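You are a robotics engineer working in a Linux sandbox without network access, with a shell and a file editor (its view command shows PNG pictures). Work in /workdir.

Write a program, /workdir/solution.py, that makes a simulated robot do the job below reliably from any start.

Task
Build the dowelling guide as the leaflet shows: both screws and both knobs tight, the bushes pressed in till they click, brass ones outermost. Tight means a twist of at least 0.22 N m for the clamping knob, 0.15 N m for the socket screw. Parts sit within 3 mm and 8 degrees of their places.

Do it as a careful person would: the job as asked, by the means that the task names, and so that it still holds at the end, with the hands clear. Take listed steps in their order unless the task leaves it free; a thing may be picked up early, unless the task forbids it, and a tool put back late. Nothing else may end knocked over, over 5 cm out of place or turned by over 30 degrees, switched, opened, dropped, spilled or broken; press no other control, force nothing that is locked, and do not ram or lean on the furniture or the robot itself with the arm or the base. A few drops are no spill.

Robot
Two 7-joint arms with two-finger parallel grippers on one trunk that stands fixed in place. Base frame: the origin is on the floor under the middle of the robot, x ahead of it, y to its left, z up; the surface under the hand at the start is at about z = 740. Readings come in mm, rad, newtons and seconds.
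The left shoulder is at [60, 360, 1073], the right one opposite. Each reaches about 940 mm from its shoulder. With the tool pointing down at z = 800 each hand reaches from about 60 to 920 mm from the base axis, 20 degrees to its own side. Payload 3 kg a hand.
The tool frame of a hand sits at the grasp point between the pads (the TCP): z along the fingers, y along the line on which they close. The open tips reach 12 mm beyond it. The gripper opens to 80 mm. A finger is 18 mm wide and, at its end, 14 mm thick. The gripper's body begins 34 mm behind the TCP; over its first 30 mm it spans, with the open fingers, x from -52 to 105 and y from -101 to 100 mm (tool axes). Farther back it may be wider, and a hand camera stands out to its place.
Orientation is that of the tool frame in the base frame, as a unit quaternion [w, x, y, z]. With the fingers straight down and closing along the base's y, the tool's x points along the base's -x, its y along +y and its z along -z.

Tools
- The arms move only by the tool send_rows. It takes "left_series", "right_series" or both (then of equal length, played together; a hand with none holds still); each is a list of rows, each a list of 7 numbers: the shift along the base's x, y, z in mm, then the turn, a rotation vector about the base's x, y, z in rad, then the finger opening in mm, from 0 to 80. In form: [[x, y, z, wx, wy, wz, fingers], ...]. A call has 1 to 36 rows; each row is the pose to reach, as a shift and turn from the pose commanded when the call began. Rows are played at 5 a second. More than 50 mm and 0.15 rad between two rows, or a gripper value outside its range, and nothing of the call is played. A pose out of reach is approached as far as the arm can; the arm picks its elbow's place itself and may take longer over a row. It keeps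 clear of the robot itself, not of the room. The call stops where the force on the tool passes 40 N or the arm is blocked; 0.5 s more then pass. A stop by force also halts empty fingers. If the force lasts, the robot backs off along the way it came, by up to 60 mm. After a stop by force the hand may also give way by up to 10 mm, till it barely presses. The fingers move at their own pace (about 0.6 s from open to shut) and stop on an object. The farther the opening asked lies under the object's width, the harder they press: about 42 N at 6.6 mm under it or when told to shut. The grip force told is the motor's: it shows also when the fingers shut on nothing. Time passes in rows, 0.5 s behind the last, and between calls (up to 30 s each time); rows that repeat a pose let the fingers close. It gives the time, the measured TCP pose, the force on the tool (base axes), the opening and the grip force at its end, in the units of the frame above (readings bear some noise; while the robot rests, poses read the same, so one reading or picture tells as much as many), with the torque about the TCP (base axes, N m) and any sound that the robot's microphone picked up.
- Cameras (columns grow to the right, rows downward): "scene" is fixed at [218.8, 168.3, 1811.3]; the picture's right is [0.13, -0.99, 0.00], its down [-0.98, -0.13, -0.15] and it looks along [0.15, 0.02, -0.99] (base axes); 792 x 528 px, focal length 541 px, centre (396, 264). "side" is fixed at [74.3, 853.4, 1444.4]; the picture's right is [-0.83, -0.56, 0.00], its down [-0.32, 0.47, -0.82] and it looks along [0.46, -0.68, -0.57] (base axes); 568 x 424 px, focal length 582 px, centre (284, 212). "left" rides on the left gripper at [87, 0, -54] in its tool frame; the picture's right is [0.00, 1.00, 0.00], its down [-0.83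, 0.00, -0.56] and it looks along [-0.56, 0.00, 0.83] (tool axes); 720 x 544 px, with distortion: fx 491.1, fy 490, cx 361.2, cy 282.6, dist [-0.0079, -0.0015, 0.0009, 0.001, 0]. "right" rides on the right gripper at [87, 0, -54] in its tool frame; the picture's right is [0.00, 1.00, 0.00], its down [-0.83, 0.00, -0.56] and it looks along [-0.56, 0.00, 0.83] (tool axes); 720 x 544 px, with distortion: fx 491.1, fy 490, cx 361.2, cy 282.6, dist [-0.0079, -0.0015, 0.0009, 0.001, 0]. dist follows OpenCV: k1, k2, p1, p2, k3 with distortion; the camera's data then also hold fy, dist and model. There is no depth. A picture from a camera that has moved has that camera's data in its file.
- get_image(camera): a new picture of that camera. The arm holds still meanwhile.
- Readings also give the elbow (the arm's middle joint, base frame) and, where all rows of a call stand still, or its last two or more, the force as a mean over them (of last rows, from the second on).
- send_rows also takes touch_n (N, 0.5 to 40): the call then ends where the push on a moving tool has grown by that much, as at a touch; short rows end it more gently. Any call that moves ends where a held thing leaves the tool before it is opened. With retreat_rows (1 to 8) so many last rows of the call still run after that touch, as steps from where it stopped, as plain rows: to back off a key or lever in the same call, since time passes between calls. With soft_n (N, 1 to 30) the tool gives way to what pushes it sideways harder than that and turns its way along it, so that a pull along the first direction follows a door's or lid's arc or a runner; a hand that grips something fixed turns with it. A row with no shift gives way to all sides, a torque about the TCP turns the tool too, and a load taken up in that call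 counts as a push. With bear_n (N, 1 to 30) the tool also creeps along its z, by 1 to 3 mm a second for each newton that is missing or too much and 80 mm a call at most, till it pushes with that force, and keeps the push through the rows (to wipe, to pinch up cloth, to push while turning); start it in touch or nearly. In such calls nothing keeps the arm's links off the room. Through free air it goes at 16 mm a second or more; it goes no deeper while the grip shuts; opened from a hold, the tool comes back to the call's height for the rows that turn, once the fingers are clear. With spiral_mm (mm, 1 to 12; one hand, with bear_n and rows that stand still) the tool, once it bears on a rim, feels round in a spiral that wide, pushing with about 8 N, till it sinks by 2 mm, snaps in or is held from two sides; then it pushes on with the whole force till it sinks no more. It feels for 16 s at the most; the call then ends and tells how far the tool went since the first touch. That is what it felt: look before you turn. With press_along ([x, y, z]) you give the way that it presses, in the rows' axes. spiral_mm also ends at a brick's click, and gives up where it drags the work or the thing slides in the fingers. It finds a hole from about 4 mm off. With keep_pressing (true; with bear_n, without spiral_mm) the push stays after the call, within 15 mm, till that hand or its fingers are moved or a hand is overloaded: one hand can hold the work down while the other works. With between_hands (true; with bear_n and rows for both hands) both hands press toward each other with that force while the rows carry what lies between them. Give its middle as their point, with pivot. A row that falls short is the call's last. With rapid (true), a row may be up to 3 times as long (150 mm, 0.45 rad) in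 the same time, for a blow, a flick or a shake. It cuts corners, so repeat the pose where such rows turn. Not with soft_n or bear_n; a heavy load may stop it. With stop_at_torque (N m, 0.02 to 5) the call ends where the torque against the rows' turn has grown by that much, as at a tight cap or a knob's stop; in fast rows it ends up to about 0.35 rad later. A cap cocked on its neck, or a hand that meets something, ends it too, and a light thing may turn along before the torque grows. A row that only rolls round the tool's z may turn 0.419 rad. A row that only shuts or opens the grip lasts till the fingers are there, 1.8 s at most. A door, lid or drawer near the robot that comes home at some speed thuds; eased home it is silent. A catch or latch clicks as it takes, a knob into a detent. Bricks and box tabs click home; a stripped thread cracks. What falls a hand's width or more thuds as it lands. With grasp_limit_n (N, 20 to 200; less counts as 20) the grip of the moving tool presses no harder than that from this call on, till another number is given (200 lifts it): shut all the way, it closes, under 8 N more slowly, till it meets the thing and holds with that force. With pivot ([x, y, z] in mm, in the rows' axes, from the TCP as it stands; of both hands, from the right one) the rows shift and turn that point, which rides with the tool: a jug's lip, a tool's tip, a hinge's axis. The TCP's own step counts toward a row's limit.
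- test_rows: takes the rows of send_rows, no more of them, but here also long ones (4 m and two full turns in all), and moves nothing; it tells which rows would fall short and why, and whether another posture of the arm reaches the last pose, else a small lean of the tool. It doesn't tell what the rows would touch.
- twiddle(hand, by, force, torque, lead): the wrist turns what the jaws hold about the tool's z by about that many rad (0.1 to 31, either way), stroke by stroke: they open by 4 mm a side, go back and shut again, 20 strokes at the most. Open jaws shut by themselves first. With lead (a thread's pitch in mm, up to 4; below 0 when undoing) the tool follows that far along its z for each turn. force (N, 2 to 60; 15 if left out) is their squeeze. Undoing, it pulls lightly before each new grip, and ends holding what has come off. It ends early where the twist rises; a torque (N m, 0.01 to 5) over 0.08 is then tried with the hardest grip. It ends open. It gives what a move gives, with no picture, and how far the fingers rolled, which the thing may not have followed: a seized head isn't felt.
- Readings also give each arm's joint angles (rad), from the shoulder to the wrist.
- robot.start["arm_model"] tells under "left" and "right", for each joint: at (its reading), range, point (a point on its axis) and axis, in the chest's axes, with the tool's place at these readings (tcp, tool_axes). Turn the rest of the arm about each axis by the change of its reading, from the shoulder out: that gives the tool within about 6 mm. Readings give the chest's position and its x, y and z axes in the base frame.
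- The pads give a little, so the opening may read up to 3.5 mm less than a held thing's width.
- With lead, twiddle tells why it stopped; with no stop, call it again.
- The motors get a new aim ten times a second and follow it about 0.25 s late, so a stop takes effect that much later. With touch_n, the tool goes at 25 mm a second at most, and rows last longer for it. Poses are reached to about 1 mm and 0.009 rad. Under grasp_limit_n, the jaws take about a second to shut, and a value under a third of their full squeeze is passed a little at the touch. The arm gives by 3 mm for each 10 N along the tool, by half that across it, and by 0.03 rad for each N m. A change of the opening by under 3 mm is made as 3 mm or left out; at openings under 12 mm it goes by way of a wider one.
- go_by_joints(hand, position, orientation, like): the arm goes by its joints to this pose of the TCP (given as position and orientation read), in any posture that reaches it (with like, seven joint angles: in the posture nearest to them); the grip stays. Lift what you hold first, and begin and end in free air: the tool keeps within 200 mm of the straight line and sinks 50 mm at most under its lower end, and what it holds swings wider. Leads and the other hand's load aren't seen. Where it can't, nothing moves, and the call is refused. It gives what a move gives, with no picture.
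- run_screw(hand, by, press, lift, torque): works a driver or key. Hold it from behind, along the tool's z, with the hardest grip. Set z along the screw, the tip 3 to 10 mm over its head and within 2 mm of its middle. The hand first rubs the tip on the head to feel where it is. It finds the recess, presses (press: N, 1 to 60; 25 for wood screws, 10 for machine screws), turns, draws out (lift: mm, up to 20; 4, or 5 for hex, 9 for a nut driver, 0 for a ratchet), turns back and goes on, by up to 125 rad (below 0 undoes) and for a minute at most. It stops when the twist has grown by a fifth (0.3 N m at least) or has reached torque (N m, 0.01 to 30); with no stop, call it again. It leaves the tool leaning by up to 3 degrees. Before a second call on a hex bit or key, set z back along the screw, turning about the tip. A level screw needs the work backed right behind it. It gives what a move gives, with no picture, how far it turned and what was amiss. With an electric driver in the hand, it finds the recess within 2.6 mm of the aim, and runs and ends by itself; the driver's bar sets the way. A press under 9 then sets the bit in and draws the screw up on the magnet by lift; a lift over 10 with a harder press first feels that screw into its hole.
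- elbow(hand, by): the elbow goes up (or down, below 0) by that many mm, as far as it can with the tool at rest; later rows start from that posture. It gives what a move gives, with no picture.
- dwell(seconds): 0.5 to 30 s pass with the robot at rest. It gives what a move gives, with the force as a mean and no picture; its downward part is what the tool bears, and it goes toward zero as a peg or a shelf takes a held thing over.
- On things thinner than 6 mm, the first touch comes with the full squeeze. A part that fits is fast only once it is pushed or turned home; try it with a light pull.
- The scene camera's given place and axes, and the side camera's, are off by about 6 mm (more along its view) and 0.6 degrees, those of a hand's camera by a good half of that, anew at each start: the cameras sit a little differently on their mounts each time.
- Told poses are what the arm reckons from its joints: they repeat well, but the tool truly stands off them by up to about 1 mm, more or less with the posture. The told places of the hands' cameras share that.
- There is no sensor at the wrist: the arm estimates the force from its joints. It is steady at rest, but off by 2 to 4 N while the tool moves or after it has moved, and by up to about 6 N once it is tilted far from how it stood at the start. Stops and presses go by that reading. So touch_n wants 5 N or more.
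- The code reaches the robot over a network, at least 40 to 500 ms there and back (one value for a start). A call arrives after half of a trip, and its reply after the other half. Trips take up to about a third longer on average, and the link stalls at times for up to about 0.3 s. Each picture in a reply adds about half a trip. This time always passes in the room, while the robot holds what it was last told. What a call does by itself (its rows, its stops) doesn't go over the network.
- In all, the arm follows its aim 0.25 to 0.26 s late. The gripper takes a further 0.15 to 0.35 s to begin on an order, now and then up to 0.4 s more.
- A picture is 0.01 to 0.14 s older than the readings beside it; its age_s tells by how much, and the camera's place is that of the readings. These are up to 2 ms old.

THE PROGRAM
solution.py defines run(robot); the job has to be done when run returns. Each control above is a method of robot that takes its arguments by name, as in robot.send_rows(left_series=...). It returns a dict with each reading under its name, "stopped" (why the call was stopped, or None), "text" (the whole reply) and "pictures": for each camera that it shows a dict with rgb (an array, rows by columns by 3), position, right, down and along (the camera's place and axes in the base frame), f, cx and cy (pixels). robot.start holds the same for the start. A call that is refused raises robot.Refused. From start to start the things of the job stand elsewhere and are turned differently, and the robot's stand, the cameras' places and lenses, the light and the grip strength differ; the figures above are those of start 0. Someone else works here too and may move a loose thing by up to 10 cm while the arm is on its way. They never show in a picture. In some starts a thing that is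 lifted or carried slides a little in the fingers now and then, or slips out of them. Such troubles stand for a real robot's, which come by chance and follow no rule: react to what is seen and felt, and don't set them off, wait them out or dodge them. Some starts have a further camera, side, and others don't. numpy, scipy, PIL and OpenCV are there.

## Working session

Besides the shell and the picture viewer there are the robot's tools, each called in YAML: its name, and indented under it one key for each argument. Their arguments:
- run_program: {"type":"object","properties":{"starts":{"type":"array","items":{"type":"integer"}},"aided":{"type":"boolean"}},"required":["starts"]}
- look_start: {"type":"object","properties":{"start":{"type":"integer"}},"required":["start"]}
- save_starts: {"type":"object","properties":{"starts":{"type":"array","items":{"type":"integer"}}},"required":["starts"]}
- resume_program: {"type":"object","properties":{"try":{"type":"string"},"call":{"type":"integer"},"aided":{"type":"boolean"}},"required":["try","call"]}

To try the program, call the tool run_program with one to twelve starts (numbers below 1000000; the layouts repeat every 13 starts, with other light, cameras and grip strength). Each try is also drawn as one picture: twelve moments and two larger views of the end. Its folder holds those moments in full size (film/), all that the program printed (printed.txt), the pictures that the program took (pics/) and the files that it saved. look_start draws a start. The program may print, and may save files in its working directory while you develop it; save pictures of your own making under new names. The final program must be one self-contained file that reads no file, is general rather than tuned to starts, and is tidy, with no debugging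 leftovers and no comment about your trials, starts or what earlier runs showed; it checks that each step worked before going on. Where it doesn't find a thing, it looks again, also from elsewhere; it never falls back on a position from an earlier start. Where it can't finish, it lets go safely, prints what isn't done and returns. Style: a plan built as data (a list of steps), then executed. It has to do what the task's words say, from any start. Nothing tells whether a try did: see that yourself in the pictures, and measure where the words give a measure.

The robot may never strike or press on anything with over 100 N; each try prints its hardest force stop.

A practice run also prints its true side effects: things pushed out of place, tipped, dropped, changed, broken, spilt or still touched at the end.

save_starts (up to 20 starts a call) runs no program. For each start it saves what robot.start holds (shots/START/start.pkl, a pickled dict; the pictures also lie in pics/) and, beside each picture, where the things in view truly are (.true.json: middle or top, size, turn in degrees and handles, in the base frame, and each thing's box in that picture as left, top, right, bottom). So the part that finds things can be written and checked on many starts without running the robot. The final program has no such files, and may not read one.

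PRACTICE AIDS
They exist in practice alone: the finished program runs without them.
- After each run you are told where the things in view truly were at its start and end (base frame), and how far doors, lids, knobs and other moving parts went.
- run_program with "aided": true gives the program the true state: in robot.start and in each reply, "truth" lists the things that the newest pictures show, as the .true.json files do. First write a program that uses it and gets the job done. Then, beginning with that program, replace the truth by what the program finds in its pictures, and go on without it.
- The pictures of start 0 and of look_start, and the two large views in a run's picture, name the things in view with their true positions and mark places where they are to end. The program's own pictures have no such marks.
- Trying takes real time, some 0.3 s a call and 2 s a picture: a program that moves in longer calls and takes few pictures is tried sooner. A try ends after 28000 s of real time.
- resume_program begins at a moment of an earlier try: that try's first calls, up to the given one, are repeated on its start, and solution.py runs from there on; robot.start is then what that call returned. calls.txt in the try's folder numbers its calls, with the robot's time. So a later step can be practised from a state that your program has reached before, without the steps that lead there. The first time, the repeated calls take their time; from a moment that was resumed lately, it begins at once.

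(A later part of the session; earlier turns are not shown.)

```bash
cd /workdir; cat src/a_geom.py src/h_hand.py src/i_grasp.py
```

```text
from dataclasses import dataclass, replace
from functools import cache
from itertools import islice

import cv2
import numpy as np
from scipy import ndimage
from scipy.spatial.transform import Rotation

X, Y, Z = np.eye(3)


# ---------------------------------------------------------------- geometry

def unit(v):
    v = np.asarray(v, float)
    return v / np.maximum(np.linalg.norm(v, axis=-1, keepdims=True), 1e-9)


def rot(vector):
    return cv2.Rodrigues(np.asarray(vector, float))[0]


def rotvec(matrix):
    return Rotation.from_matrix(matrix).as_rotvec()


def turn(axis, degrees):
    return rot(unit(axis) * np.radians(degrees))


def angle(a, b):
    """Degrees between two directions."""
    return float(np.degrees(np.arccos(np.clip(unit(a) @ unit(b), -1, 1))))


def swing(a, b):
    """The shortest rotation that takes direction a to direction b."""
    axis = np.cross(a, b)
    if np.linalg.norm(axis) < 1e-6:
        axis = np.cross(a, X if abs(unit(a)[0]) < 0.9 else Y)
    return turn(axis, angle(a, b))


def heading(v):
    return float(np.degrees(np.arctan2(v[1], v[0])))


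def wrap(degrees, period=360.0):
    return (degrees + period / 2) % period - period / 2


def lattice(*ticks):
    return np.stack(np.meshgrid(*ticks, indexing="ij"), -1)


class Pose:
    """A rigid placement: rotation R, then shift p (mm)."""

    def __init__(self, p=(0, 0, 0), R=None):
        self.p = np.array(p, float)
        self.R = np.eye(3) if R is None else np.array(R, float)

    def __call__(self, points):
        return np.asarray(points, float) @ self.R.T + self.p

    def __matmul__(self, other):
        return Pose(self(other.p), self.R @ other.R)

    def inv(self):
        return Pose(-self.R.T @ self.p, self.R.T)

    def shifted(self, shift):
        return Pose(self.p + shift, self.R)

    def turned(self, R, about=None):
        about = self.p if about is None else np.asarray(about, float)
        return Pose(about + R @ (self.p - about), R @ self.R)

    @property
    def axis(self):
        return self.R[:, 2]

    @property
    def tilt(self):
        return angle(self.axis, Z)

    @property
    def yaw(self):
        return heading(self.R[:, 0])


def near(a, b, distance, degrees=180):
    """Whether two poses are within that distance and that turn of each other."""
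    return np.linalg.norm(a.p - b.p) <= distance and np.trace(a.R @ b.R.T) >= 1 + 2 * np.cos(np.radians(degrees)) - 1e-9


# ---------------------------------------------------------------- hands

DOWN = np.diag([-1.0, 1.0, -1.0])   # fingers down, camera on the robot's side
TIP, PAD, PALM = 12.0, -6.5, -34.5  # along the tool's z: the finger tips, the pads' rear edge, the gripper's body


class Trouble(Exception):
    """A step did not go as planned."""


class OutOfReach(Trouble):
    """The arm cannot make a planned move. Nothing has been upset."""


def upright(yaw):
    return turn(Z, yaw) @ DOWN


def tool_yaw(pose):
    R = pose.R @ DOWN
    return heading((R[0, 0] + R[1, 1], R[1, 0] - R[0, 1]))


def backed(pose, distance):
    return pose.shifted(-distance * pose.axis)


def viewpoint(target, distance, yaw, lean):
    """The tool pose from which the hand camera shows the target a little above its picture's middle."""
    R = turn(Z, yaw) @ turn(Y, lean) @ DOWN
    return Pose(target - R @ CAMERA(distance * unit([0, -0.1, 1])), R)


class Hand:
    """One arm with its gripper and camera. `load` is the thing that it holds, `grasp` its pose in the tool frame."""

    def __init__(self, robot, readings, name):
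        self.robot, self.readings, self.name = robot, readings, name
        self.side = 1 if name == "left" else -1
        self.shoulder = np.add(readings["chest position"], robot.start["arm_model"][name]["point"][0])
        self.mount, self.bias, self.white = np.zeros(6), np.zeros(3), np.array([0.11, 0.23])
        self.opening = min(self.width, 80.0)
        self.load, self.grasp, self.load_width = None, None, 0.0
        self.clicks = 0
        self.home = Pose((440, 470 * self.side, 1040), DOWN)
        self.barred = []    # poses that the arm has turned out not to reach

    @property
    def pose(self):
        w, x, y, z = self.readings[self.name + "_orientation"]
        return Pose(self.readings[self.name + "_position"] + self.bias, Rotation.from_quat([x, y, z, w]).as_matrix())

    @property
    def width(self):
        return float(self.readings[self.name + "_grip_width"])

    @property
    def wound_up(self):
        return np.abs(self.readings[self.name + "_joint angles"])[[0, 2, 4]].max() > 0.8

    @property
    def twist(self):
        return float(self.readings[self.name + "_torque"][2])

    def posture(self, pose):
        """The arm at a pose, its elbow up: the wrist's distance from the shoulder, how far the tool is bent down from
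        the forearm and aside (degrees), and the yaw at which the last joint stands in the middle of its range."""
        axis, flange = pose.axis, pose.p - 207 * pose.axis - self.shoulder
        forearm = flange * (1, 1, 0)
        for _ in range(2):
            wrist = flange - 88 * unit(forearm - (forearm @ axis) * axis)
            reach, outward = np.linalg.norm(wrist), unit(wrist * (1, 1, 0))
            dip = np.arccos(np.clip((reach ** 2 + 47600) / (786 * reach), -1, 1)) - np.arcsin(wrist[2] / reach) + 0.21
            forearm, inward = np.cos(dip) * outward - np.sin(dip) * Z, -np.sin(dip) * outward - np.cos(dip) * Z
        down, aside = np.degrees([np.arctan2(axis @ inward, axis @ forearm), np.arcsin(axis[:2] @ (-outward[1], outward[0]))])
        offset = forearm - (forearm @ axis) * axis
        return reach, down, aside, heading(offset + offset[2] / (1 - axis[2]) * axis) - 45 * self.side

    def mid_yaw(self, place):
        return self.posture(Pose(place, DOWN))[3]

    def yaw(self, pose):
        """The pose's yaw, counted the way that the wrist winds."""
        middle = self.posture(pose)[3]
        return middle + wrap(tool_yaw(pose) - middle)

    def effort(self, pose):
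        """A cost for how near the pose is to the arm's limits."""
        reach, down, aside, middle = self.posture(pose)
        bend, wound = np.hypot(max(down, 0), aside), abs(wrap(tool_yaw(pose) - middle))
        if not 235 < reach < 690 or down < -12 or wound > 148 or any(near(pose, other, 50, 15) for other in self.barred):
            return np.inf
        return (0.02 * max(0, reach - 470) + 0.1 * max(0, 290 - reach) + 0.15 * max(0, 30 - down) + 0.8 * max(0, 15 - bend)
                + 4 * (wound / 148) ** 4)

    def between(self, a, b, step):
        """Poses from a to b, turning the way that the wrist allows."""
        lean_a, lean_b = (rotvec(swing(-Z, pose.axis)) for pose in (a, b))
        yaw_a, yaw_b = self.yaw(a), self.yaw(b)
        if np.linalg.norm(rotvec(b.R @ a.R.T)) < 0.3:
            yaw_b = yaw_a + wrap(yaw_b - yaw_a)
        sweep = np.linalg.norm(lean_b - lean_a) + abs(np.radians(yaw_b - yaw_a))
        count = max(1, int(np.ceil(max(np.linalg.norm(b.p - a.p) / step, sweep / 0.135))))
        return [Pose(a.p + t * (b.p - a.p), rot(lean_a + t * (lean_b - lean_a)) @ upright(yaw_a + t * (yaw_b - yaw_a)))
                for t in np.arange(1, count + 1) / count]

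    def path(self, legs):
        """Each leg is a pose and the length of the rows towards it."""
        starts = [self.pose] + [pose for pose, _ in legs]
        return [pose for start, leg in zip(starts, legs) if not near(start, leg[0], 0.5, 0.3)
                for pose in self.between(start, *leg)] + starts[-1:]

    def reaches(self, legs):
        poses = self.path(legs)
        rows = self.rows(poses[::-1][::1 + len(poses) // 36][::-1])
        return "fall short" not in self.call("test_rows", **{self.name + "_series": rows})["text"]

    def rows(self, poses):
        """The poses as shifts and turns from here. Turns run on past half a circle."""
        now, rows, last = self.pose, [], np.zeros(3)
        for pose in poses:
            short = rotvec(pose.R @ now.R.T)
            last = min((short, short - 2 * np.pi * unit(short)), key=lambda vector: np.linalg.norm(vector - last))
            rows.append([float(v) for v in (*(pose.p - now.p), *last, self.opening)])
        return rows

    def call(self, control, **arguments):
        """Use a control of the robot; what the hand holds goes along."""
        try:
            reply = getattr(self.robot, control)(**arguments)
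        except self.robot.Refused as refusal:
            raise Trouble(f"{control} was refused: {refusal}") from None
        self.readings.update(reply)
        self.clicks += any(sound in reply["text"] for sound in ("snap", "click"))
        if self.load:
            self.load.pose = self.pose @ self.grasp
            if "left the tool" in reply["text"] or self.width < 0.5 * self.load_width:
                lost, self.load = self.load, None
                raise Trouble(f"the {lost.kind.name} slipped out of the {self.name} hand")
        return reply

    def play(self, poses, **options):
        """Send the poses as rows. Tells why they ended early, if they did."""
        while poses:
            reply = self.call("send_rows", **{self.name + "_series": self.rows(poses[:36])}, **options)
            poses = poses[36:]
            if reply["stopped"] or "out of reach" in reply["text"]:
                return reply["stopped"] or "out of reach"
        return None

    def go(self, *legs):
        """Move through free air."""
        goal = legs[-1][0]
        for _ in range(2):
            stop = self.play(self.path(legs))
            if stop:
                break
            if near(self.pose, goal, 2, 1.2):
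                return
            legs = [(goal, 8)]
        raise Trouble(f"the {self.name} hand did not get to its place: {stop or 'it stays off its aim'}")

    def feel(self, goal, force=7, step=5):
        """Move slowly to the goal, or till something pushes back twice. Tells whether something did."""
        for _ in range(2):
            if not self.play(self.between(self.pose, goal, step) + [goal], touch_n=force):
                return False
        return True

    def fingers(self, opening, squeeze=200):
        self.opening = float(np.clip(opening, 0, 80))
        self.play([self.pose], grasp_limit_n=squeeze)

    def unwind(self):
        """Go home by the joints, into a posture that leaves them all much room."""
        self.call("go_by_joints", hand=self.name, position=(self.home.p - self.bias).tolist(), orientation=[0, 0, 1, 0],
                  like=[0, -0.4, 0, 2.6, 0, 0.95, -0.3])

    def as_obstacle(self):
        fingers = (Prism(oblong(20, 18, 0, side * (self.width / 2 + 9)), PALM, TIP + 1) for side in (1, -1))
        return Thing(replace(BOARD, shape=Shape(8, *fingers)), self.pose)

    def look(self):
        return View(self.call("get_image", camera=self.name)["pictures"][self.name], self)


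# ---------------------------------------------------------------- choosing how to hold things

BODY = np.array([((-25, -101, -46), (25, 101, PALM)), ((-32, -103, -110), (32, 103, -46)), ((-53, -18, -86), (-28, 18, -44)),
                 ((30, -17, -72), (106, 17, -41)), ((-52, -52, -250), (52, 52, -110))], float)     # boxes in the tool frame


def finger_boxes(width, opening):
    """The room that the fingers pass through between that width and that opening."""
    return np.array([np.sort([(-half, side * width / 2, rear), (half, side * (opening / 2 + thickness), front)], axis=0)
                     for side in (1, -1)
                     for half, thickness, rear, front in ((9, 14, -8, TIP), (9.7, 19, -20, -8), (10.5, 26, PALM, -20))])


def box_skins(boxes, spacing):
    """Points on the boxes' sides and front faces."""
    skins = []
    for low, high in boxes:
        points = lattice(*(np.linspace(a, b, 2 + int((b - a) / step)) for a, b, step in zip(low, high, spacing))).reshape(-1, 3)
        skins.append(points[(points[:, :2] == low[:2]).any(1) | (points == high).any(1)])
    return np.vstack(skins)


def box_distance(points, boxes):
    beyond = np.maximum(boxes[:, None, 0] - points, points - boxes[:, None, 1])
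    return float(np.linalg.norm(np.maximum(beyond, 0), axis=2).min())


BODY_SKIN = box_skins(BODY, (10, 10, 22))


@cache
def finger_skin(width, opening):
    return box_skins(finger_boxes(width, opening), (3.1, 3.1, 6.5))


def has_room(relief, R, places, width, opening, margin, sparse=1):
    """For each of the TCP's places: whether the hand stays clear of the relief."""
    fingers, body = (places[..., None, :] + skin[::sparse] @ R.T for skin in (finger_skin(width, opening), BODY_SKIN))
    return (relief.gap(fingers, margin) > 0.6) & (relief.gap(body, margin + 4) > 1.5 * margin)


def roomiest(relief, tool, width, extra=0):
    """How far the fingers can open round a thing of that width, and a cost for how tight that is."""
    for cost, play, margin in ((0, 12, 4), (3, 8, 2.5), (7, 5, 1.5)):
        if has_room(relief, tool.R, tool.p, width, width + play + extra, margin):
            return cost, width + play + extra
    return np.inf, None


@dataclass(frozen=True, eq=False)
class Holds:
    """The ways to take a grip from one direction: the tool's rotation, and its places with their costs, in the
    frame of the grip, whose x is the line on which the jaws close."""
    grip: Grip
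    frames: list
    R: np.ndarray
    places: np.ndarray
    costs: np.ndarray


@cache
def holds(kind):
    found = []
    for grip in kind.grips:
        middle = (grip.low + grip.high) / 2 * Z
        turns = [turn(Z, side) for side in grip.sides] or [turn(Y, 90), turn(Y, -90)]
        frames = [Pose(middle + slide * Y, R) for slide in sorted(grip.slides, key=abs) for R in turns]
        height = grip.high - grip.low if grip.sides else grip.span
        patch = lattice([0], np.linspace(-0.5, 0.5, 9) * grip.span, np.linspace(-0.5, 0.5, 21) * height).reshape(-1, 3)
        for swivel in np.arange(0, 360, 7.5):
            R = turn(X, swivel) @ np.column_stack([Y, X, -Z])
            touch, skin = patch @ R, frames[0].inv()(kind.shape.skin[::3]) @ R
            wide = skin[np.abs(skin[:, 1]) > grip.width / 2 + 1]
            places, costs = [], []
            for u, depth in lattice(np.arange(-12.5, 13, 2.5), np.arange(1.3, 25)).reshape(-1, 2):
                v = TIP - depth - touch[:, 2].min()
                x, z = touch[:, 0] + u, touch[:, 2] + v
                on = (np.abs(x) <= 9) & (z >= PAD) & (z <= TIP)
                if (on.mean() >= 0.2 and not ((np.abs(wide[:, 0] + u) < 10.8) & (wide[:, 2] + v < TIP + 1.5)).any()
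                        and not ((np.abs(skin[:, 0] + u) < 30) & (skin[:, 2] + v < PALM + 4)).any()):
                    bite, spare = TIP - z[on].mean(), skin[:, 2].max() + v - TIP
                    places.append(-R @ (u, 0, v))
                    costs.append(8 * (1 - on.mean()) + 0.4 * abs(x[on].mean()) + 0.1 * abs(u)
                                 + 1.5 * max(0, 5 - bite) + 4 * max(0, 3 - bite) + 0.1 * abs(bite - 8) + 0.8 * max(0, 3 - spare))
            if places:
                order = np.argsort(costs)
                found.append(Holds(grip, frames, R, np.array(places)[order], np.array(costs)[order]))
    return found


@dataclass
class Move:
    """A hand's pose for taking or putting a thing, its opening there, and a cost for how awkward that is.
    `held` is the tool's pose in the thing's frame while the fingers are shut on it, `width` apart."""
    cost: float = np.inf
    hand: Hand = None
    tool: Pose = None
    held: Pose = None
    opening: float = None
    width: float = None


def cheapest(moves):
    return min(moves, key=lambda move: move.cost, default=Move())


def picking(relief, hands, thing, wanted, onward, shunned, bound):
    """The best way to take a thing with a wanted tool rotation (in the thing's frame) at a cost under the bound.
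    onward(hand, tool in the thing's frame, width) is the cost of going on from there."""
    options, best, known, least = [], Move(bound), {}, 0
    for group in holds(thing.kind):
        for frame in group.frames:
            local = frame.R @ group.R
            if not wanted(local) or (thing.pose.R @ local)[2, 2] > -0.5:
                continue
            for skew in (0, -8, 8, -16, 16):
                tool = Pose(thing.pose(frame.p), thing.pose.R @ local @ turn(X, skew))
                lean = 180 - tool.tilt
                cost = 0.15 * lean + 0.35 * abs(skew) + 0.1 * abs(frame.p[1]) + 6 * sum(angle(tool.R[:, 1], y) < 20 for y in shunned)
                options += [(cost + hand.effort(tool), hand, group, frame, tool, skew) for hand in hands if lean < 48]
    for cost, hand, group, frame, tool, skew in sorted(options, key=lambda option: option[0] + option[2].costs[0]):
        if cost + group.costs[0] + least >= best.cost:
            break
        width, extra = group.grip.width, abs(skew) // 2
        places = tool.p + group.places @ group.R @ tool.R.T
        for k in np.flatnonzero(has_room(relief, tool.R, places, width, width + 5 + extra, 1.5, sparse=7)):
            if cost + group.costs[k] + least >= best.cost:
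                break
            tightness, opening = roomiest(relief, Pose(places[k], tool.R), width, extra)
            if cost + group.costs[k] + tightness + least < best.cost:
                key, held = (hand, group, k, frame.p[1]), frame @ Pose(group.places[k], group.R)
                if key not in known:
                    known[key] = onward(hand, held, width)
                total = cost + group.costs[k] + tightness + known[key]
                if total < best.cost:
                    best, least = Move(total, hand, Pose(places[k], tool.R), held, opening, width), min(known.values())
    return best


def putting(relief, hand, goals, held, width, most_lean):
    """The best of the goals for a thing in whose frame the tool stands at `held`."""
    tools = [(0.3 * (180 - tool.tilt) + hand.effort(tool), tool) for tool in (goal @ held for goal in goals)
             if 180 - tool.tilt <= most_lean]
    best = Move()
    for cost, tool in sorted(tools, key=lambda entry: entry[0]):
        if cost < best.cost:
            tightness, opening = roomiest(relief, tool, width)
            best = cheapest([best, Move(cost + tightness, hand, tool, held, opening, width)])
    return best


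def hands_apart(given, given_width, taken, taken_width):
    """Whether two hands, at these poses, can come to a thing and leave it without touching each other."""
    fingers, boxes = finger_skin(taken_width, taken_width + 10), finger_boxes(given_width, given_width + 10)
    if box_distance((given.inv() @ taken)(fingers[::9]), boxes) < 2:
        return False
    for come, leave in ((0, 0), (15, 0), (0, 15), (40, 0), (0, 40), (80, 0), (0, 80)):
        local = backed(given, leave).inv() @ backed(taken, come)
        if (box_distance(local(fingers), boxes) < 2 or box_distance(local(fingers[::3]), BODY) < 6
                or box_distance(local(BODY_SKIN), np.vstack([boxes, BODY])) < 8):
            return False
    return True


def meeting(giver, taker, given, taken):
    """A cost and a pose in the air for a thing that passes between two hands, whose poses in its frame are told."""
    place, spread, options = np.array([440.0, 0, 950]), angle(given.axis, taken.axis) / 2, [(np.inf, None)]
    for swivel in (0, -18, 18, -32, 32):
        across = turn(Z, swivel) @ Y * np.sin(np.radians(spread)) * giver.side
        down = -Z * np.cos(np.radians(spread))
        start = swing(given.axis, down - across)
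        rolls = [turn(down - across, roll) @ start for roll in range(0, 360, 10)]
        for R in (R for R in rolls if angle(R @ taken.axis, down + across) < 12):
            pose = Pose(place - R @ (given.p + taken.p) / 2, R)
            options.append((0.1 * abs(swivel) + giver.effort(pose @ given) + taker.effort(pose @ taken), pose))
    return min(options, key=lambda option: option[0])


def passing(giver, given, width, takes):
    """The first of the other hand's takes that can be done, with its pose in the air."""
    for take in takes:
        if angle(given.axis, take.held.axis) > 72 and hands_apart(given, width, take.held, take.width):
            cost, air = meeting(giver, take.hand, given, take.held)
            if air:
                return replace(take, cost=take.cost + cost, tool=air @ take.held)
    return Move()


def straight_takes(relief, hand, kind, goals):
    """The ways for a hand to hold a thing along its axis such that it can put it at one of the goals."""
    takes = []
    for group in holds(kind):
        if abs(group.R[2, 2]) > 0.999 and group.grip.sides:
            for place, cost in zip(group.places, group.costs):
                tool, width = Pose(place, group.R), group.grip.width
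                if abs(place[1]) < 1 and putting(relief, hand, goals, group.frames[0] @ tool, width, 2).tool:
                    takes += [Move(cost + 0.1 * abs(frame.p[1]), hand, None, frame @ tool, width + 10, width)
                              for frame in group.frames[::1 if kind.period else 2]]
    return sorted(takes, key=lambda take: take.cost)


def tip_presses(hands, spot):
    """Costs, hands and poses in which the lowest part of the shut finger tips is at the spot."""
    presses, leans = [], [np.eye(3)] + [turn(turn(Z, way) @ X, lean) for lean in (12, 26) for way in range(0, 360, 45)]
    for R in (upright(yaw) @ lean for yaw in range(0, 360, 15) for lean in leans):
        ticks = [[-half * np.sign(rise)] if abs(rise) > 0.02 else [0, -0.6 * half, 0.6 * half] for rise, half in zip(R[2], (8, 13))]
        for x, y in lattice(*ticks).reshape(-1, 2):
            tool = Pose(spot - R @ (x, y, TIP), R)
            presses += [(0.3 * (180 - tool.tilt) + 0.3 * np.hypot(x, y) + hand.effort(tool), hand, tool) for hand in hands]
    return sorted((press for press in presses if press[0] < np.inf), key=lambda press: press[0])


def drags(fixed, relief, hands, thing):
    """Ways to slide a thing along with the finger tips on its top: a cost, the hand, its first pose and the shift.
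    The thing keeps off the fixed relief, the hand off the whole one."""
    skin, steps = thing.pose(thing.shape.skin), np.arange(0, 101, 4)
    tops = skin[skin[:, 2] > skin[:, 2].max() - 0.8]
    presses = cache(lambda *spot: [press for press in tip_presses(hands, spot) if has_room(relief, press[2].R, press[2].p, 0, 0, 2.5)])
    for way in (turn(Z, yaw) @ X for yaw in range(0, 360, 10)):
        gaps = np.array([np.percentile(skin[::5, 2] - fixed.at(skin[::5] + step * way, 1), 1) for step in steps])
        free = steps[np.logical_and.accumulate((gaps > min(gaps[:2].max(), 0) - 1.5) & (gaps < max(gaps[0], 0) + 2))]
        spot = np.round(tops[tops @ way > (tops @ way).max() - 24].mean(0))
        for length in (length for length in (free.max(initial=0), 0.55 * free.max(initial=0)) if length > 12):
            for cost, hand, tool in presses(*spot):
                if has_room(relief, tool.R, tool.p + np.linspace(0, length, 12)[:, None] * way, 0, 0, 2.5).all():
                    yield cost + 0.05 * length, hand, tool, length * way
                    break
```

```bash
cd /workdir; cat src/d_fit.py src/e_kinds.py src/f_world.py
```

```text
# ---------------------------------------------------------------- fitting shapes to pictures

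def shown(points, view, others):
    """Which points the view shows, past the other things."""
    keep = view.sees(points)
    for other in others:
        local = other.pose.inv()
        keep[keep] = ~other.shape.screens(local(points[keep]), local(view.pose.p))
    return keep


def outline(shape, pose, view, others=()):
    """The shape's edge points that the view shows: their places, pixels and normals in the picture."""
    points, tangents = shape.edges(pose.inv()(view.pose.p))
    points, tangents = pose(points), tangents @ pose.R.T
    pixels = view.project(points)
    ahead = view.project(points + tangents) - pixels
    keep = shown(points, view, others) & (np.linalg.norm(ahead, axis=1) * view.depth(points) > 0.25 * view.focal[0])
    return points[keep], pixels[keep], unit(ahead[keep])[:, ::-1] * (1, -1)


def fit(shape, pose, views, slack, reaches=(4, 3, 2, 2), others=(), axes=np.eye(3), calibrate=False):
    """Draw the shape onto the pictures' edges. `slack` tells how far the pose may be off: mm along and degrees
    about the given axes. With `calibrate`, the mount of the views' camera is fitted as well."""
    start = pose
    stiffness = 1 / np.r_[slack[:3], np.radians(slack[3:]), [4] * 3, [0.01] * 3] ** 2
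    for reach in reaches:
        middle = pose(shape.middle)
        rows, offsets, weights = [np.zeros((0, 12))], [[]], [[]]
        for view in views:
            points, pixels, normals = outline(shape, pose, view, others)
            if len(points) < 8:
                continue
            offset, contrast = view.edges_near(pixels, normals, reach)
            local = (points - view.pose.p) @ view.pose.R
            slope = normals * view.focal / local[:, 2:]
            slope = np.column_stack([slope, -(slope * local[:, :2]).sum(1) / local[:, 2]])
            pull = slope @ view.pose.R.T
            rows.append(np.hstack([pull @ axes, np.cross(points - middle, pull) @ axes, -slope, -np.cross(local, slope)]))
            offsets.append(offset)
            weights.append(np.minimum(contrast / 0.3, 1) ** 2 * min(1, 60 / len(points)))
        size = 12 if calibrate else 6
        rows, offsets, weights = np.vstack(rows)[:, :size], np.concatenate(offsets), np.concatenate(weights)
        moved = np.r_[(middle - start(shape.middle)) @ axes, rotvec(pose.R @ start.R.T) @ axes, views[0].mount]
        step = np.zeros(size)
        for scale in (reach, reach / 2, reach / 4, reach / 5):
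            trusted = rows.T * weights / (1 + ((offsets - rows @ step) / scale) ** 2)
            step = np.linalg.solve(trusted @ rows + np.diag(stiffness[:size]),
                                   trusted @ offsets - (stiffness * moved)[:size])
        pose = pose.turned(rot(axes @ step[3:6]), middle).shifted(axes @ step[:3])
        if calibrate:
            for view in views:
                view.remount(moved[6:] + step[6:])
    return pose


def agreement(shape, pose, views, others=()):
    """The share of the shape's edges that the pictures bear out, from 0 to 1. Edges of all directions count alike."""
    marks, counts = np.zeros(4), np.full(4, 1e-3)
    for view in views:
        points, pixels, normals = outline(shape, pose, view, others)
        if len(points) >= 8:
            tolerance = max(1.0, 0.25 * view.focal[0] / view.depth(points).mean())
            offset, contrast = view.edges_near(pixels, normals, 2 * tolerance)
            direction = np.round(np.arctan2(normals[:, 1], normals[:, 0]) * 4 / np.pi).astype(int) % 4
            marks += np.bincount(direction, np.minimum(contrast / 0.3, 1) * np.exp(-0.5 * (offset / tolerance) ** 2), 4)
            counts += np.bincount(direction, minlength=4)
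    return float(np.average((marks / counts) ** 0.5, weights=np.minimum(counts, counts.sum() / 10)) ** 2)


# ---------------------------------------------------------------- the things of the job

TABLE = 740.0


@dataclass(frozen=True)
class Paint:
    """A colour as View.tints tells it."""
    red: float
    yellow: float
    spread: float
    darkest: float = -9.0
    brightest: float = 9.0

    def match(self, tints):
        off = np.hypot(tints[..., 0] - self.red, 0.6 * (tints[..., 1] - self.yellow)) / self.spread
        within = np.minimum(tints[..., 2] - self.darkest, self.brightest - tints[..., 2])
        return np.exp(-0.5 * off ** 2) * np.clip(0.5 + within / 0.5, 0, 1)


@dataclass(frozen=True)
class Spot:
    """What gives a thing away from above: a patch of its colour at a height over the ground, maybe only as a bump."""
    width: float
    length: float
    height: float = 10
    bump: bool = False


@dataclass(frozen=True)
class Grip:
    """A stretch from level low to level high that is `width` wide between two faces `span` long (0: it is round).
    The jaws may close from any of the sides (degrees about the thing's axis), or along the axis if there are
    none, and at any of the slides along the thing's length."""
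    width: float
    low: float
    high: float
    sides: tuple = tuple(range(0, 360, 15))
    span: float = 0.0
    slides: tuple = (0,)


@dataclass(frozen=True, eq=False)
class Kind:
    """A shape stands on its origin, its long side along y. `clarity` is the share of its edges that pictures
    usually show. It looks the same after `period` degrees (0: it is round) and, if it `flips`, upside down.
    On level ground it rests at one of the tilts; if it `tumbles`, it may lean on an edge at any."""
    name: str
    shape: Shape
    clarity: float
    paint: Paint
    spots: list
    count: int = 1
    period: float = 180
    flips: bool = False
    tilts: tuple = (0,)
    tumbles: bool = False
    grips: tuple = ()

    @property
    def all_tilts(self):
        return np.arange(0, 91 if self.flips else 181, 15) if self.tumbles else self.tilts

    @property
    def landmark(self):
        """The point by which it is found."""
        return 101 * Z if self is KEY else self.shape.middle

    def likenesses(self):
        """The turns that leave it looking the same."""
        ends = [Pose()] + [Pose(2 * self.shape.middle, turn(Y, 180))] * self.flips
        return [Pose(R=turn(Z, spin)) @ end for end in ends for spin in np.arange(0, 360, self.period or 15)]


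PLY, BIRCH, WOOD = Paint(0, 0, 0.035), Paint(0, 0, 0.08, -0.9), Paint(0.115, 0.105, 0.045)
METAL, CHROME = Paint(-0.07, -0.19, 0.05, -0.9), Paint(-0.07, -0.18, 0.055, -1.2)
CHARCOAL, BLACK = Paint(-0.07, -0.19, 0.08, -1.9, -0.55), Paint(-0.01, -0.07, 0.14, brightest=-0.85)
BLUE, RED, YELLOW = Paint(-0.82, -0.81, 0.3), Paint(0.7, 0.18, 0.2), Paint(0.16, 0.7, 0.17)
ANY_COLOUR = Paint(0, 0, 9)


def bush(name, bore, paint):
    shape = Shape(1.5, Prism(circle(7), 0, 10, [circle(bore)], 0.8), Prism(circle(9.9), 10, 19.8, [circle(bore)], 0.8))
    return Kind(name, shape, 0.76, paint, [Spot(20, 20, 16)], count=2, period=0, tilts=(0, 180), tumbles=True,
                grips=(Grip(19.8, 10.5, 19.3), Grip(14, 0.5, 9.5)))


BOARD = Kind("work board", Shape(8, Prism(oblong(370, 500), 0, 3), Prism(oblong(330, 490), 3, 12)),
             0.8, PLY, [Spot(330, 490)])
BASE = Kind("base", Shape(3, Prism(oblong(92, 216), 0, 23, [circle(4.2, 28, y) for y in (-46, 46)]),
                          Prism(oblong(92, 216), 23, 26, [oblong(23, 141, 28)]),
                          *(Prism(circle(4, -20, y), 26, 72, rounding=1) for y in (-86, 86))),
            0.78, WOOD, [Spot(92, 216, 24)], period=360)
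STAND = Kind("stand", Shape(3, Prism(oblong(48, 168), 0, 22, [circle(4.4, 0, -68.5), circle(4.4, 0, -23.5), circle(3.7, 0, 65)])),
             0.75, WOOD, [Spot(48, 168, 24)], period=360)
REST = Kind("washer rest", Shape(3, Prism(oblong(32, 100), 0, 4), Prism(oblong(12, 100), 4, 14)),
            0.65, WOOD, [Spot(32, 100)])
PLATE = Kind("guide plate", Shape(3, Prism(oblong(40, 208), 0, 10, [circle(7.1, 0, y) for y in (-54, -18, 18, 54)]
                                           + [circle(4.3, 0, y) for y in (-86, 86)])),
             0.85, BLUE, [Spot(40, 208)], grips=(Grip(40, 0, 10, (0, 180), 20, (0, -36, 36)),))
BAR = Kind("stop bar", Shape(3, Prism(oblong(22, 140), 0, 18, [circle(4.4, 0, y) for y in (-46, 46)], 0.4)),
           0.7, METAL, [Spot(22, 140, 16)], flips=True, tilts=(0, 90),
           grips=(Grip(22, 0, 18, (0, 180), 20, tuple(range(-60, 61, 15))),))
KEY = Kind("hex key", Shape(2, Prism(circle(3.2, lobes=0.25), 0, 90), Prism(rounded(16, 56, 5.2), 90, 112, rounding=5.2)),
           0.78, RED, [Spot(16, 56, 90), Spot(16, 56)], tilts=(0, 87), grips=(Grip(16, 95, 107, (0, 180), 20), Grip(6.4, 55, 85)))
KNOB = Kind("knob", Shape(2, Prism(circle(9.1), 0, 13, [circle(4)], 0.5), Prism(circle(17.7, lobes=2.95), 13, 26, (), 1.5)),
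            0.78, CHARCOAL, [Spot(36, 36, 24)], count=2, period=60, tilts=(0, 180), tumbles=True,
            grips=(Grip(37.6, 14, 25, tuple(range(30, 360, 60)), 18), Grip(18.2, 0.5, 12.5)))
SCREW = Kind("socket screw", Shape(1.5, Prism(circle(4), 0, 24, (), 2.1), Prism(circle(6.5), 24, 32, [circle(3.2)], 0.5)),
             0.7, BLACK, [Spot(10, 32, 6)], count=2, period=0, tilts=(84,), tumbles=True,
             grips=(Grip(13, 24.5, 31.5), Grip(8, 1, 23), Grip(32, 0, 32, (), 7)))
WASHER = Kind("washer", Shape(1.5, Prism(circle(12), 0, 2, [circle(4.4)], 0.3)),
              0.82, METAL, [Spot(24, 24, 3)], count=2, period=0, flips=True, tumbles=True, grips=(Grip(24, 0, 2),))
SPACER = Kind("spacer", Shape(2, Prism(oblong(30, 30), 0, 22, [circle(4.4)], 0.3)),
              0.86, BIRCH, [Spot(33, 33, 22, bump=True)], count=2, period=90, flips=True, tumbles=True,
              grips=(Grip(30, 0, 22, (0, 90, 180, 270), 30),))
BRASS, STEEL = bush("brass bush", 4, YELLOW), bush("steel bush", 5, CHROME)
KINDS = (BOARD, BASE, STAND, REST, PLATE, BAR, KEY, KNOB, BRASS, WASHER, STEEL, SCREW, SPACER)


@dataclass(eq=False)
class Thing:
    kind: Kind
    pose: Pose
    seated: bool = False

    @property
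    def shape(self):
        return self.kind.shape

    @property
    def middle(self):
        return self.pose(self.shape.middle)


# ---------------------------------------------------------------- the work place

SCAN_FOCAL = 420.0  # px, of the pictures as redrawn for stereo


class Relief:
    """The height of everything on the table, in cells of 1 mm."""
    CORNER, SIZE = np.array([60, -620]), (860, 1240)

    def __init__(self, heights=None):
        self.heights = np.full(self.SIZE, TABLE, np.float32) if heights is None else heights.copy()
        self.swollen = {0: self.heights}

    @classmethod
    def cells(cls, points):
        return tuple(np.clip(points[..., k] - cls.CORNER[k] + 0.5, 0, cls.SIZE[k] - 1).astype(np.intp) for k in (0, 1))

    @classmethod
    def ground_plan(cls, step=1):
        return lattice(np.arange(0, cls.SIZE[0], step), np.arange(0, cls.SIZE[1], step)) + cls.CORNER.astype(float)

    def add(self, points):
        np.maximum.at(self.heights, self.cells(points), points[:, 2].astype(np.float32))

    def at(self, points, margin=1):
        """The greatest height within the margin of each point."""
        if margin not in self.swollen:
            self.swollen[margin] = cv2.dilate(self.heights, disc(margin))
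        return self.swollen[margin][self.cells(points)]

    def gap(self, points, margin):
        return (points[..., 2] - self.at(points, margin)).min(-1)


def disc(radius):
    offsets = np.arange(-int(radius + 0.5), int(radius + 0.5) + 1)
    return (np.linalg.norm(lattice(offsets, offsets), axis=2) <= radius + 0.5).astype(np.uint8)


def stereo(a, b):
    """Points on the surfaces that two views, side by side, both show."""
    right = unit(b.pose.p - a.pose.p)
    if right @ a.pose.R[:, 0] < 0:
        return stereo(b, a)
    down = unit(np.cross(a.pose.axis, right))
    pixels = lattice(np.arange(a.width), np.arange(a.width))[..., ::-1]
    rays = (pixels - a.width / 2) / SCAN_FOCAL @ (right, down) + np.cross(right, down)
    least, span, textures, seen = 24, 96, [], []
    for view in (a, b):
        points = view.pose.p + 400 * rays
        level = np.log(view.colours(view.project(points)) + 12)
        level = np.pad(level - cv2.GaussianBlur(level, (0, 0), 6), ((0, 0), (least + span, 0), (0, 0)))
        textures.append(np.clip(128 + 400 * level, 0, 255).astype(np.uint8))
        seen.append(view.sees(points, 2))
    matcher = cv2.StereoSGBM_create(least, span, 5, P1=600, P2=2400, disp12MaxDiff=1, uniquenessRatio=12,
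                                    speckleWindowSize=120, speckleRange=1, mode=cv2.STEREO_SGBM_MODE_SGBM_3WAY)
    parallax = matcher.compute(*textures)[:, least + span:] / 16
    column = np.round(pixels[..., 0] - parallax).astype(int)
    good = (parallax > least + 1) & seen[0] & (column >= 0) & seen[1][pixels[..., 1], np.clip(column, 0, a.width - 1)]
    return a.pose.p + rays[good] * (SCAN_FOCAL * np.linalg.norm(b.pose.p - a.pose.p) / parallax[good, None])


def consensus(clouds):
    """The heights on which most of the clouds of points agree, specks left out."""
    layers = np.full((len(clouds), Relief.SIZE[0] // 2, Relief.SIZE[1] // 2), np.nan, np.float32)
    for layer, points in zip(layers, clouds):
        points = points[(points[:, 2] > TABLE - 12) & (points[:, 2] < TABLE + 330)]
        np.fmax.at(layer, tuple(cell // 2 for cell in Relief.cells(points)), points[:, 2].astype(np.float32))
    middle = np.maximum(np.isfinite(layers).sum(0) - 1, 0) // 2
    heights = np.nan_to_num(np.take_along_axis(np.sort(layers, 0), middle[None], 0)[0], nan=TABLE)
    return cv2.morphologyEx(cv2.medianBlur(heights, 3), cv2.MORPH_OPEN, disc(2)).repeat(2, 0).repeat(2, 1)


def leaning_sheets(points):
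    """The heights of the flat sheets that stand leaning away from the robot, such as the leaflets."""
    plan, random, heights = Relief.ground_plan(), np.random.default_rng(0), Relief().heights
    left = points[points[:, 2] > TABLE + 50][::10]
    while len(left) > 2000:
        corners = left[random.integers(len(left), size=(400, 3))]
        normals = unit(np.cross(corners[:, 1] - corners[:, 0], corners[:, 2] - corners[:, 0]))
        on = max((np.abs((left - p) @ n) < 3 for p, n in zip(corners[:, 0], normals) if abs(n[0]) > 0.75 and n[0] * n[2] < -0.25),
                 key=np.sum, default=np.zeros(1))
        if on.sum() < 2000:
            break
        middle, normal = left[on].mean(0), np.linalg.eigh(np.cov(left[on].T))[1][:, 0]
        density = ndimage.uniform_filter(np.bincount(Relief.cells(left[on])[1], minlength=Relief.SIZE[1]) * 1.0, 30)
        stretches = ndimage.label(density > 0.2 * density.max())[0]
        span = ndimage.binary_dilation(stretches == stretches[density.argmax()], iterations=8)
        heights = np.maximum(heights, span * np.minimum(middle[2] - (plan - middle[:2]) @ normal[:2] / normal[2], TABLE + 330))
        left = left[~span[Relief.cells(left)[1]]]
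    return heights.astype(np.float32)


class World:
    """The things of the job as last seen, and the clutter round them."""

    def __init__(self):
        self.things, self.lost = [], []
        self.clutter = Relief().heights

    def all(self, kind):
        return [thing for thing in self.things if thing.kind is kind]

    def the(self, kind):
        return self.all(kind)[0]

    def loose(self, kind):
        return [thing for thing in self.all(kind) if not thing.seated]

    def missing(self):
        return [kind for kind in KINDS if len(self.all(kind)) < kind.count]

    def placed(self):
        """What is seated has no known place while the base is lost."""
        return [thing for thing in self.things if self.all(BASE) or not thing.seated]

    def beside(self, thing=None):
        """The things that may hide this one."""
        return [other for other in self.placed() if other is not thing and other.kind is not BOARD
                and not (other.seated and thing and thing.kind is BASE)]

    def looks(self, kind):
        """The kind as it now looks: the base with all that is seated on it."""
        riders = [thing for thing in self.things if thing.seated]
        if kind is not BASE or not riders:
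            return kind
        local = next(thing for thing in self.things + self.lost if thing.kind is BASE).pose.inv()
        prisms = [prism.placed(local @ thing.pose) for thing in riders for prism in thing.shape.prisms]
        return replace(BASE, shape=Shape(3, *BASE.shape.prisms, *prisms), clarity=0.7, paint=ANY_COLOUR,
                       spots=[Spot(92, 216, 24, bump=True)])

    def relief(self, *without):
        relief = Relief(self.clutter)
        for thing in self.placed():
            if thing not in without:
                relief.add(thing.pose(thing.shape.skin))
        return relief

    def ground(self):
        """The relief of all that a loose part may rest on."""
        return self.relief(*(thing for thing in self.things if thing.kind.grips and not thing.seated))

    def vacant(self, kind, pose):
        points = pose(kind.shape.sample) + 2 * Z
        return all(other.shape.contains(other.pose.inv()(points)).mean() < 0.2
                   and np.linalg.norm(other.middle - pose(kind.shape.middle)) > 7 for other in self.beside())

    def lose(self, thing):
        self.things.remove(thing)
        self.lost.append(thing)

    def add(self, kind, pose):
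        thing = next((thing for thing in self.lost if thing.kind is kind), Thing(kind, pose))
        self.lost = [other for other in self.lost if other is not thing]
        self.update(thing, pose)
        self.things.append(thing)

    def update(self, thing, pose):
        """What is seated goes with the base."""
        if thing.kind is BASE:
            for rider in self.things:
                if rider.seated:
                    rider.pose = pose @ thing.pose.inv() @ rider.pose
        thing.pose = pose
```

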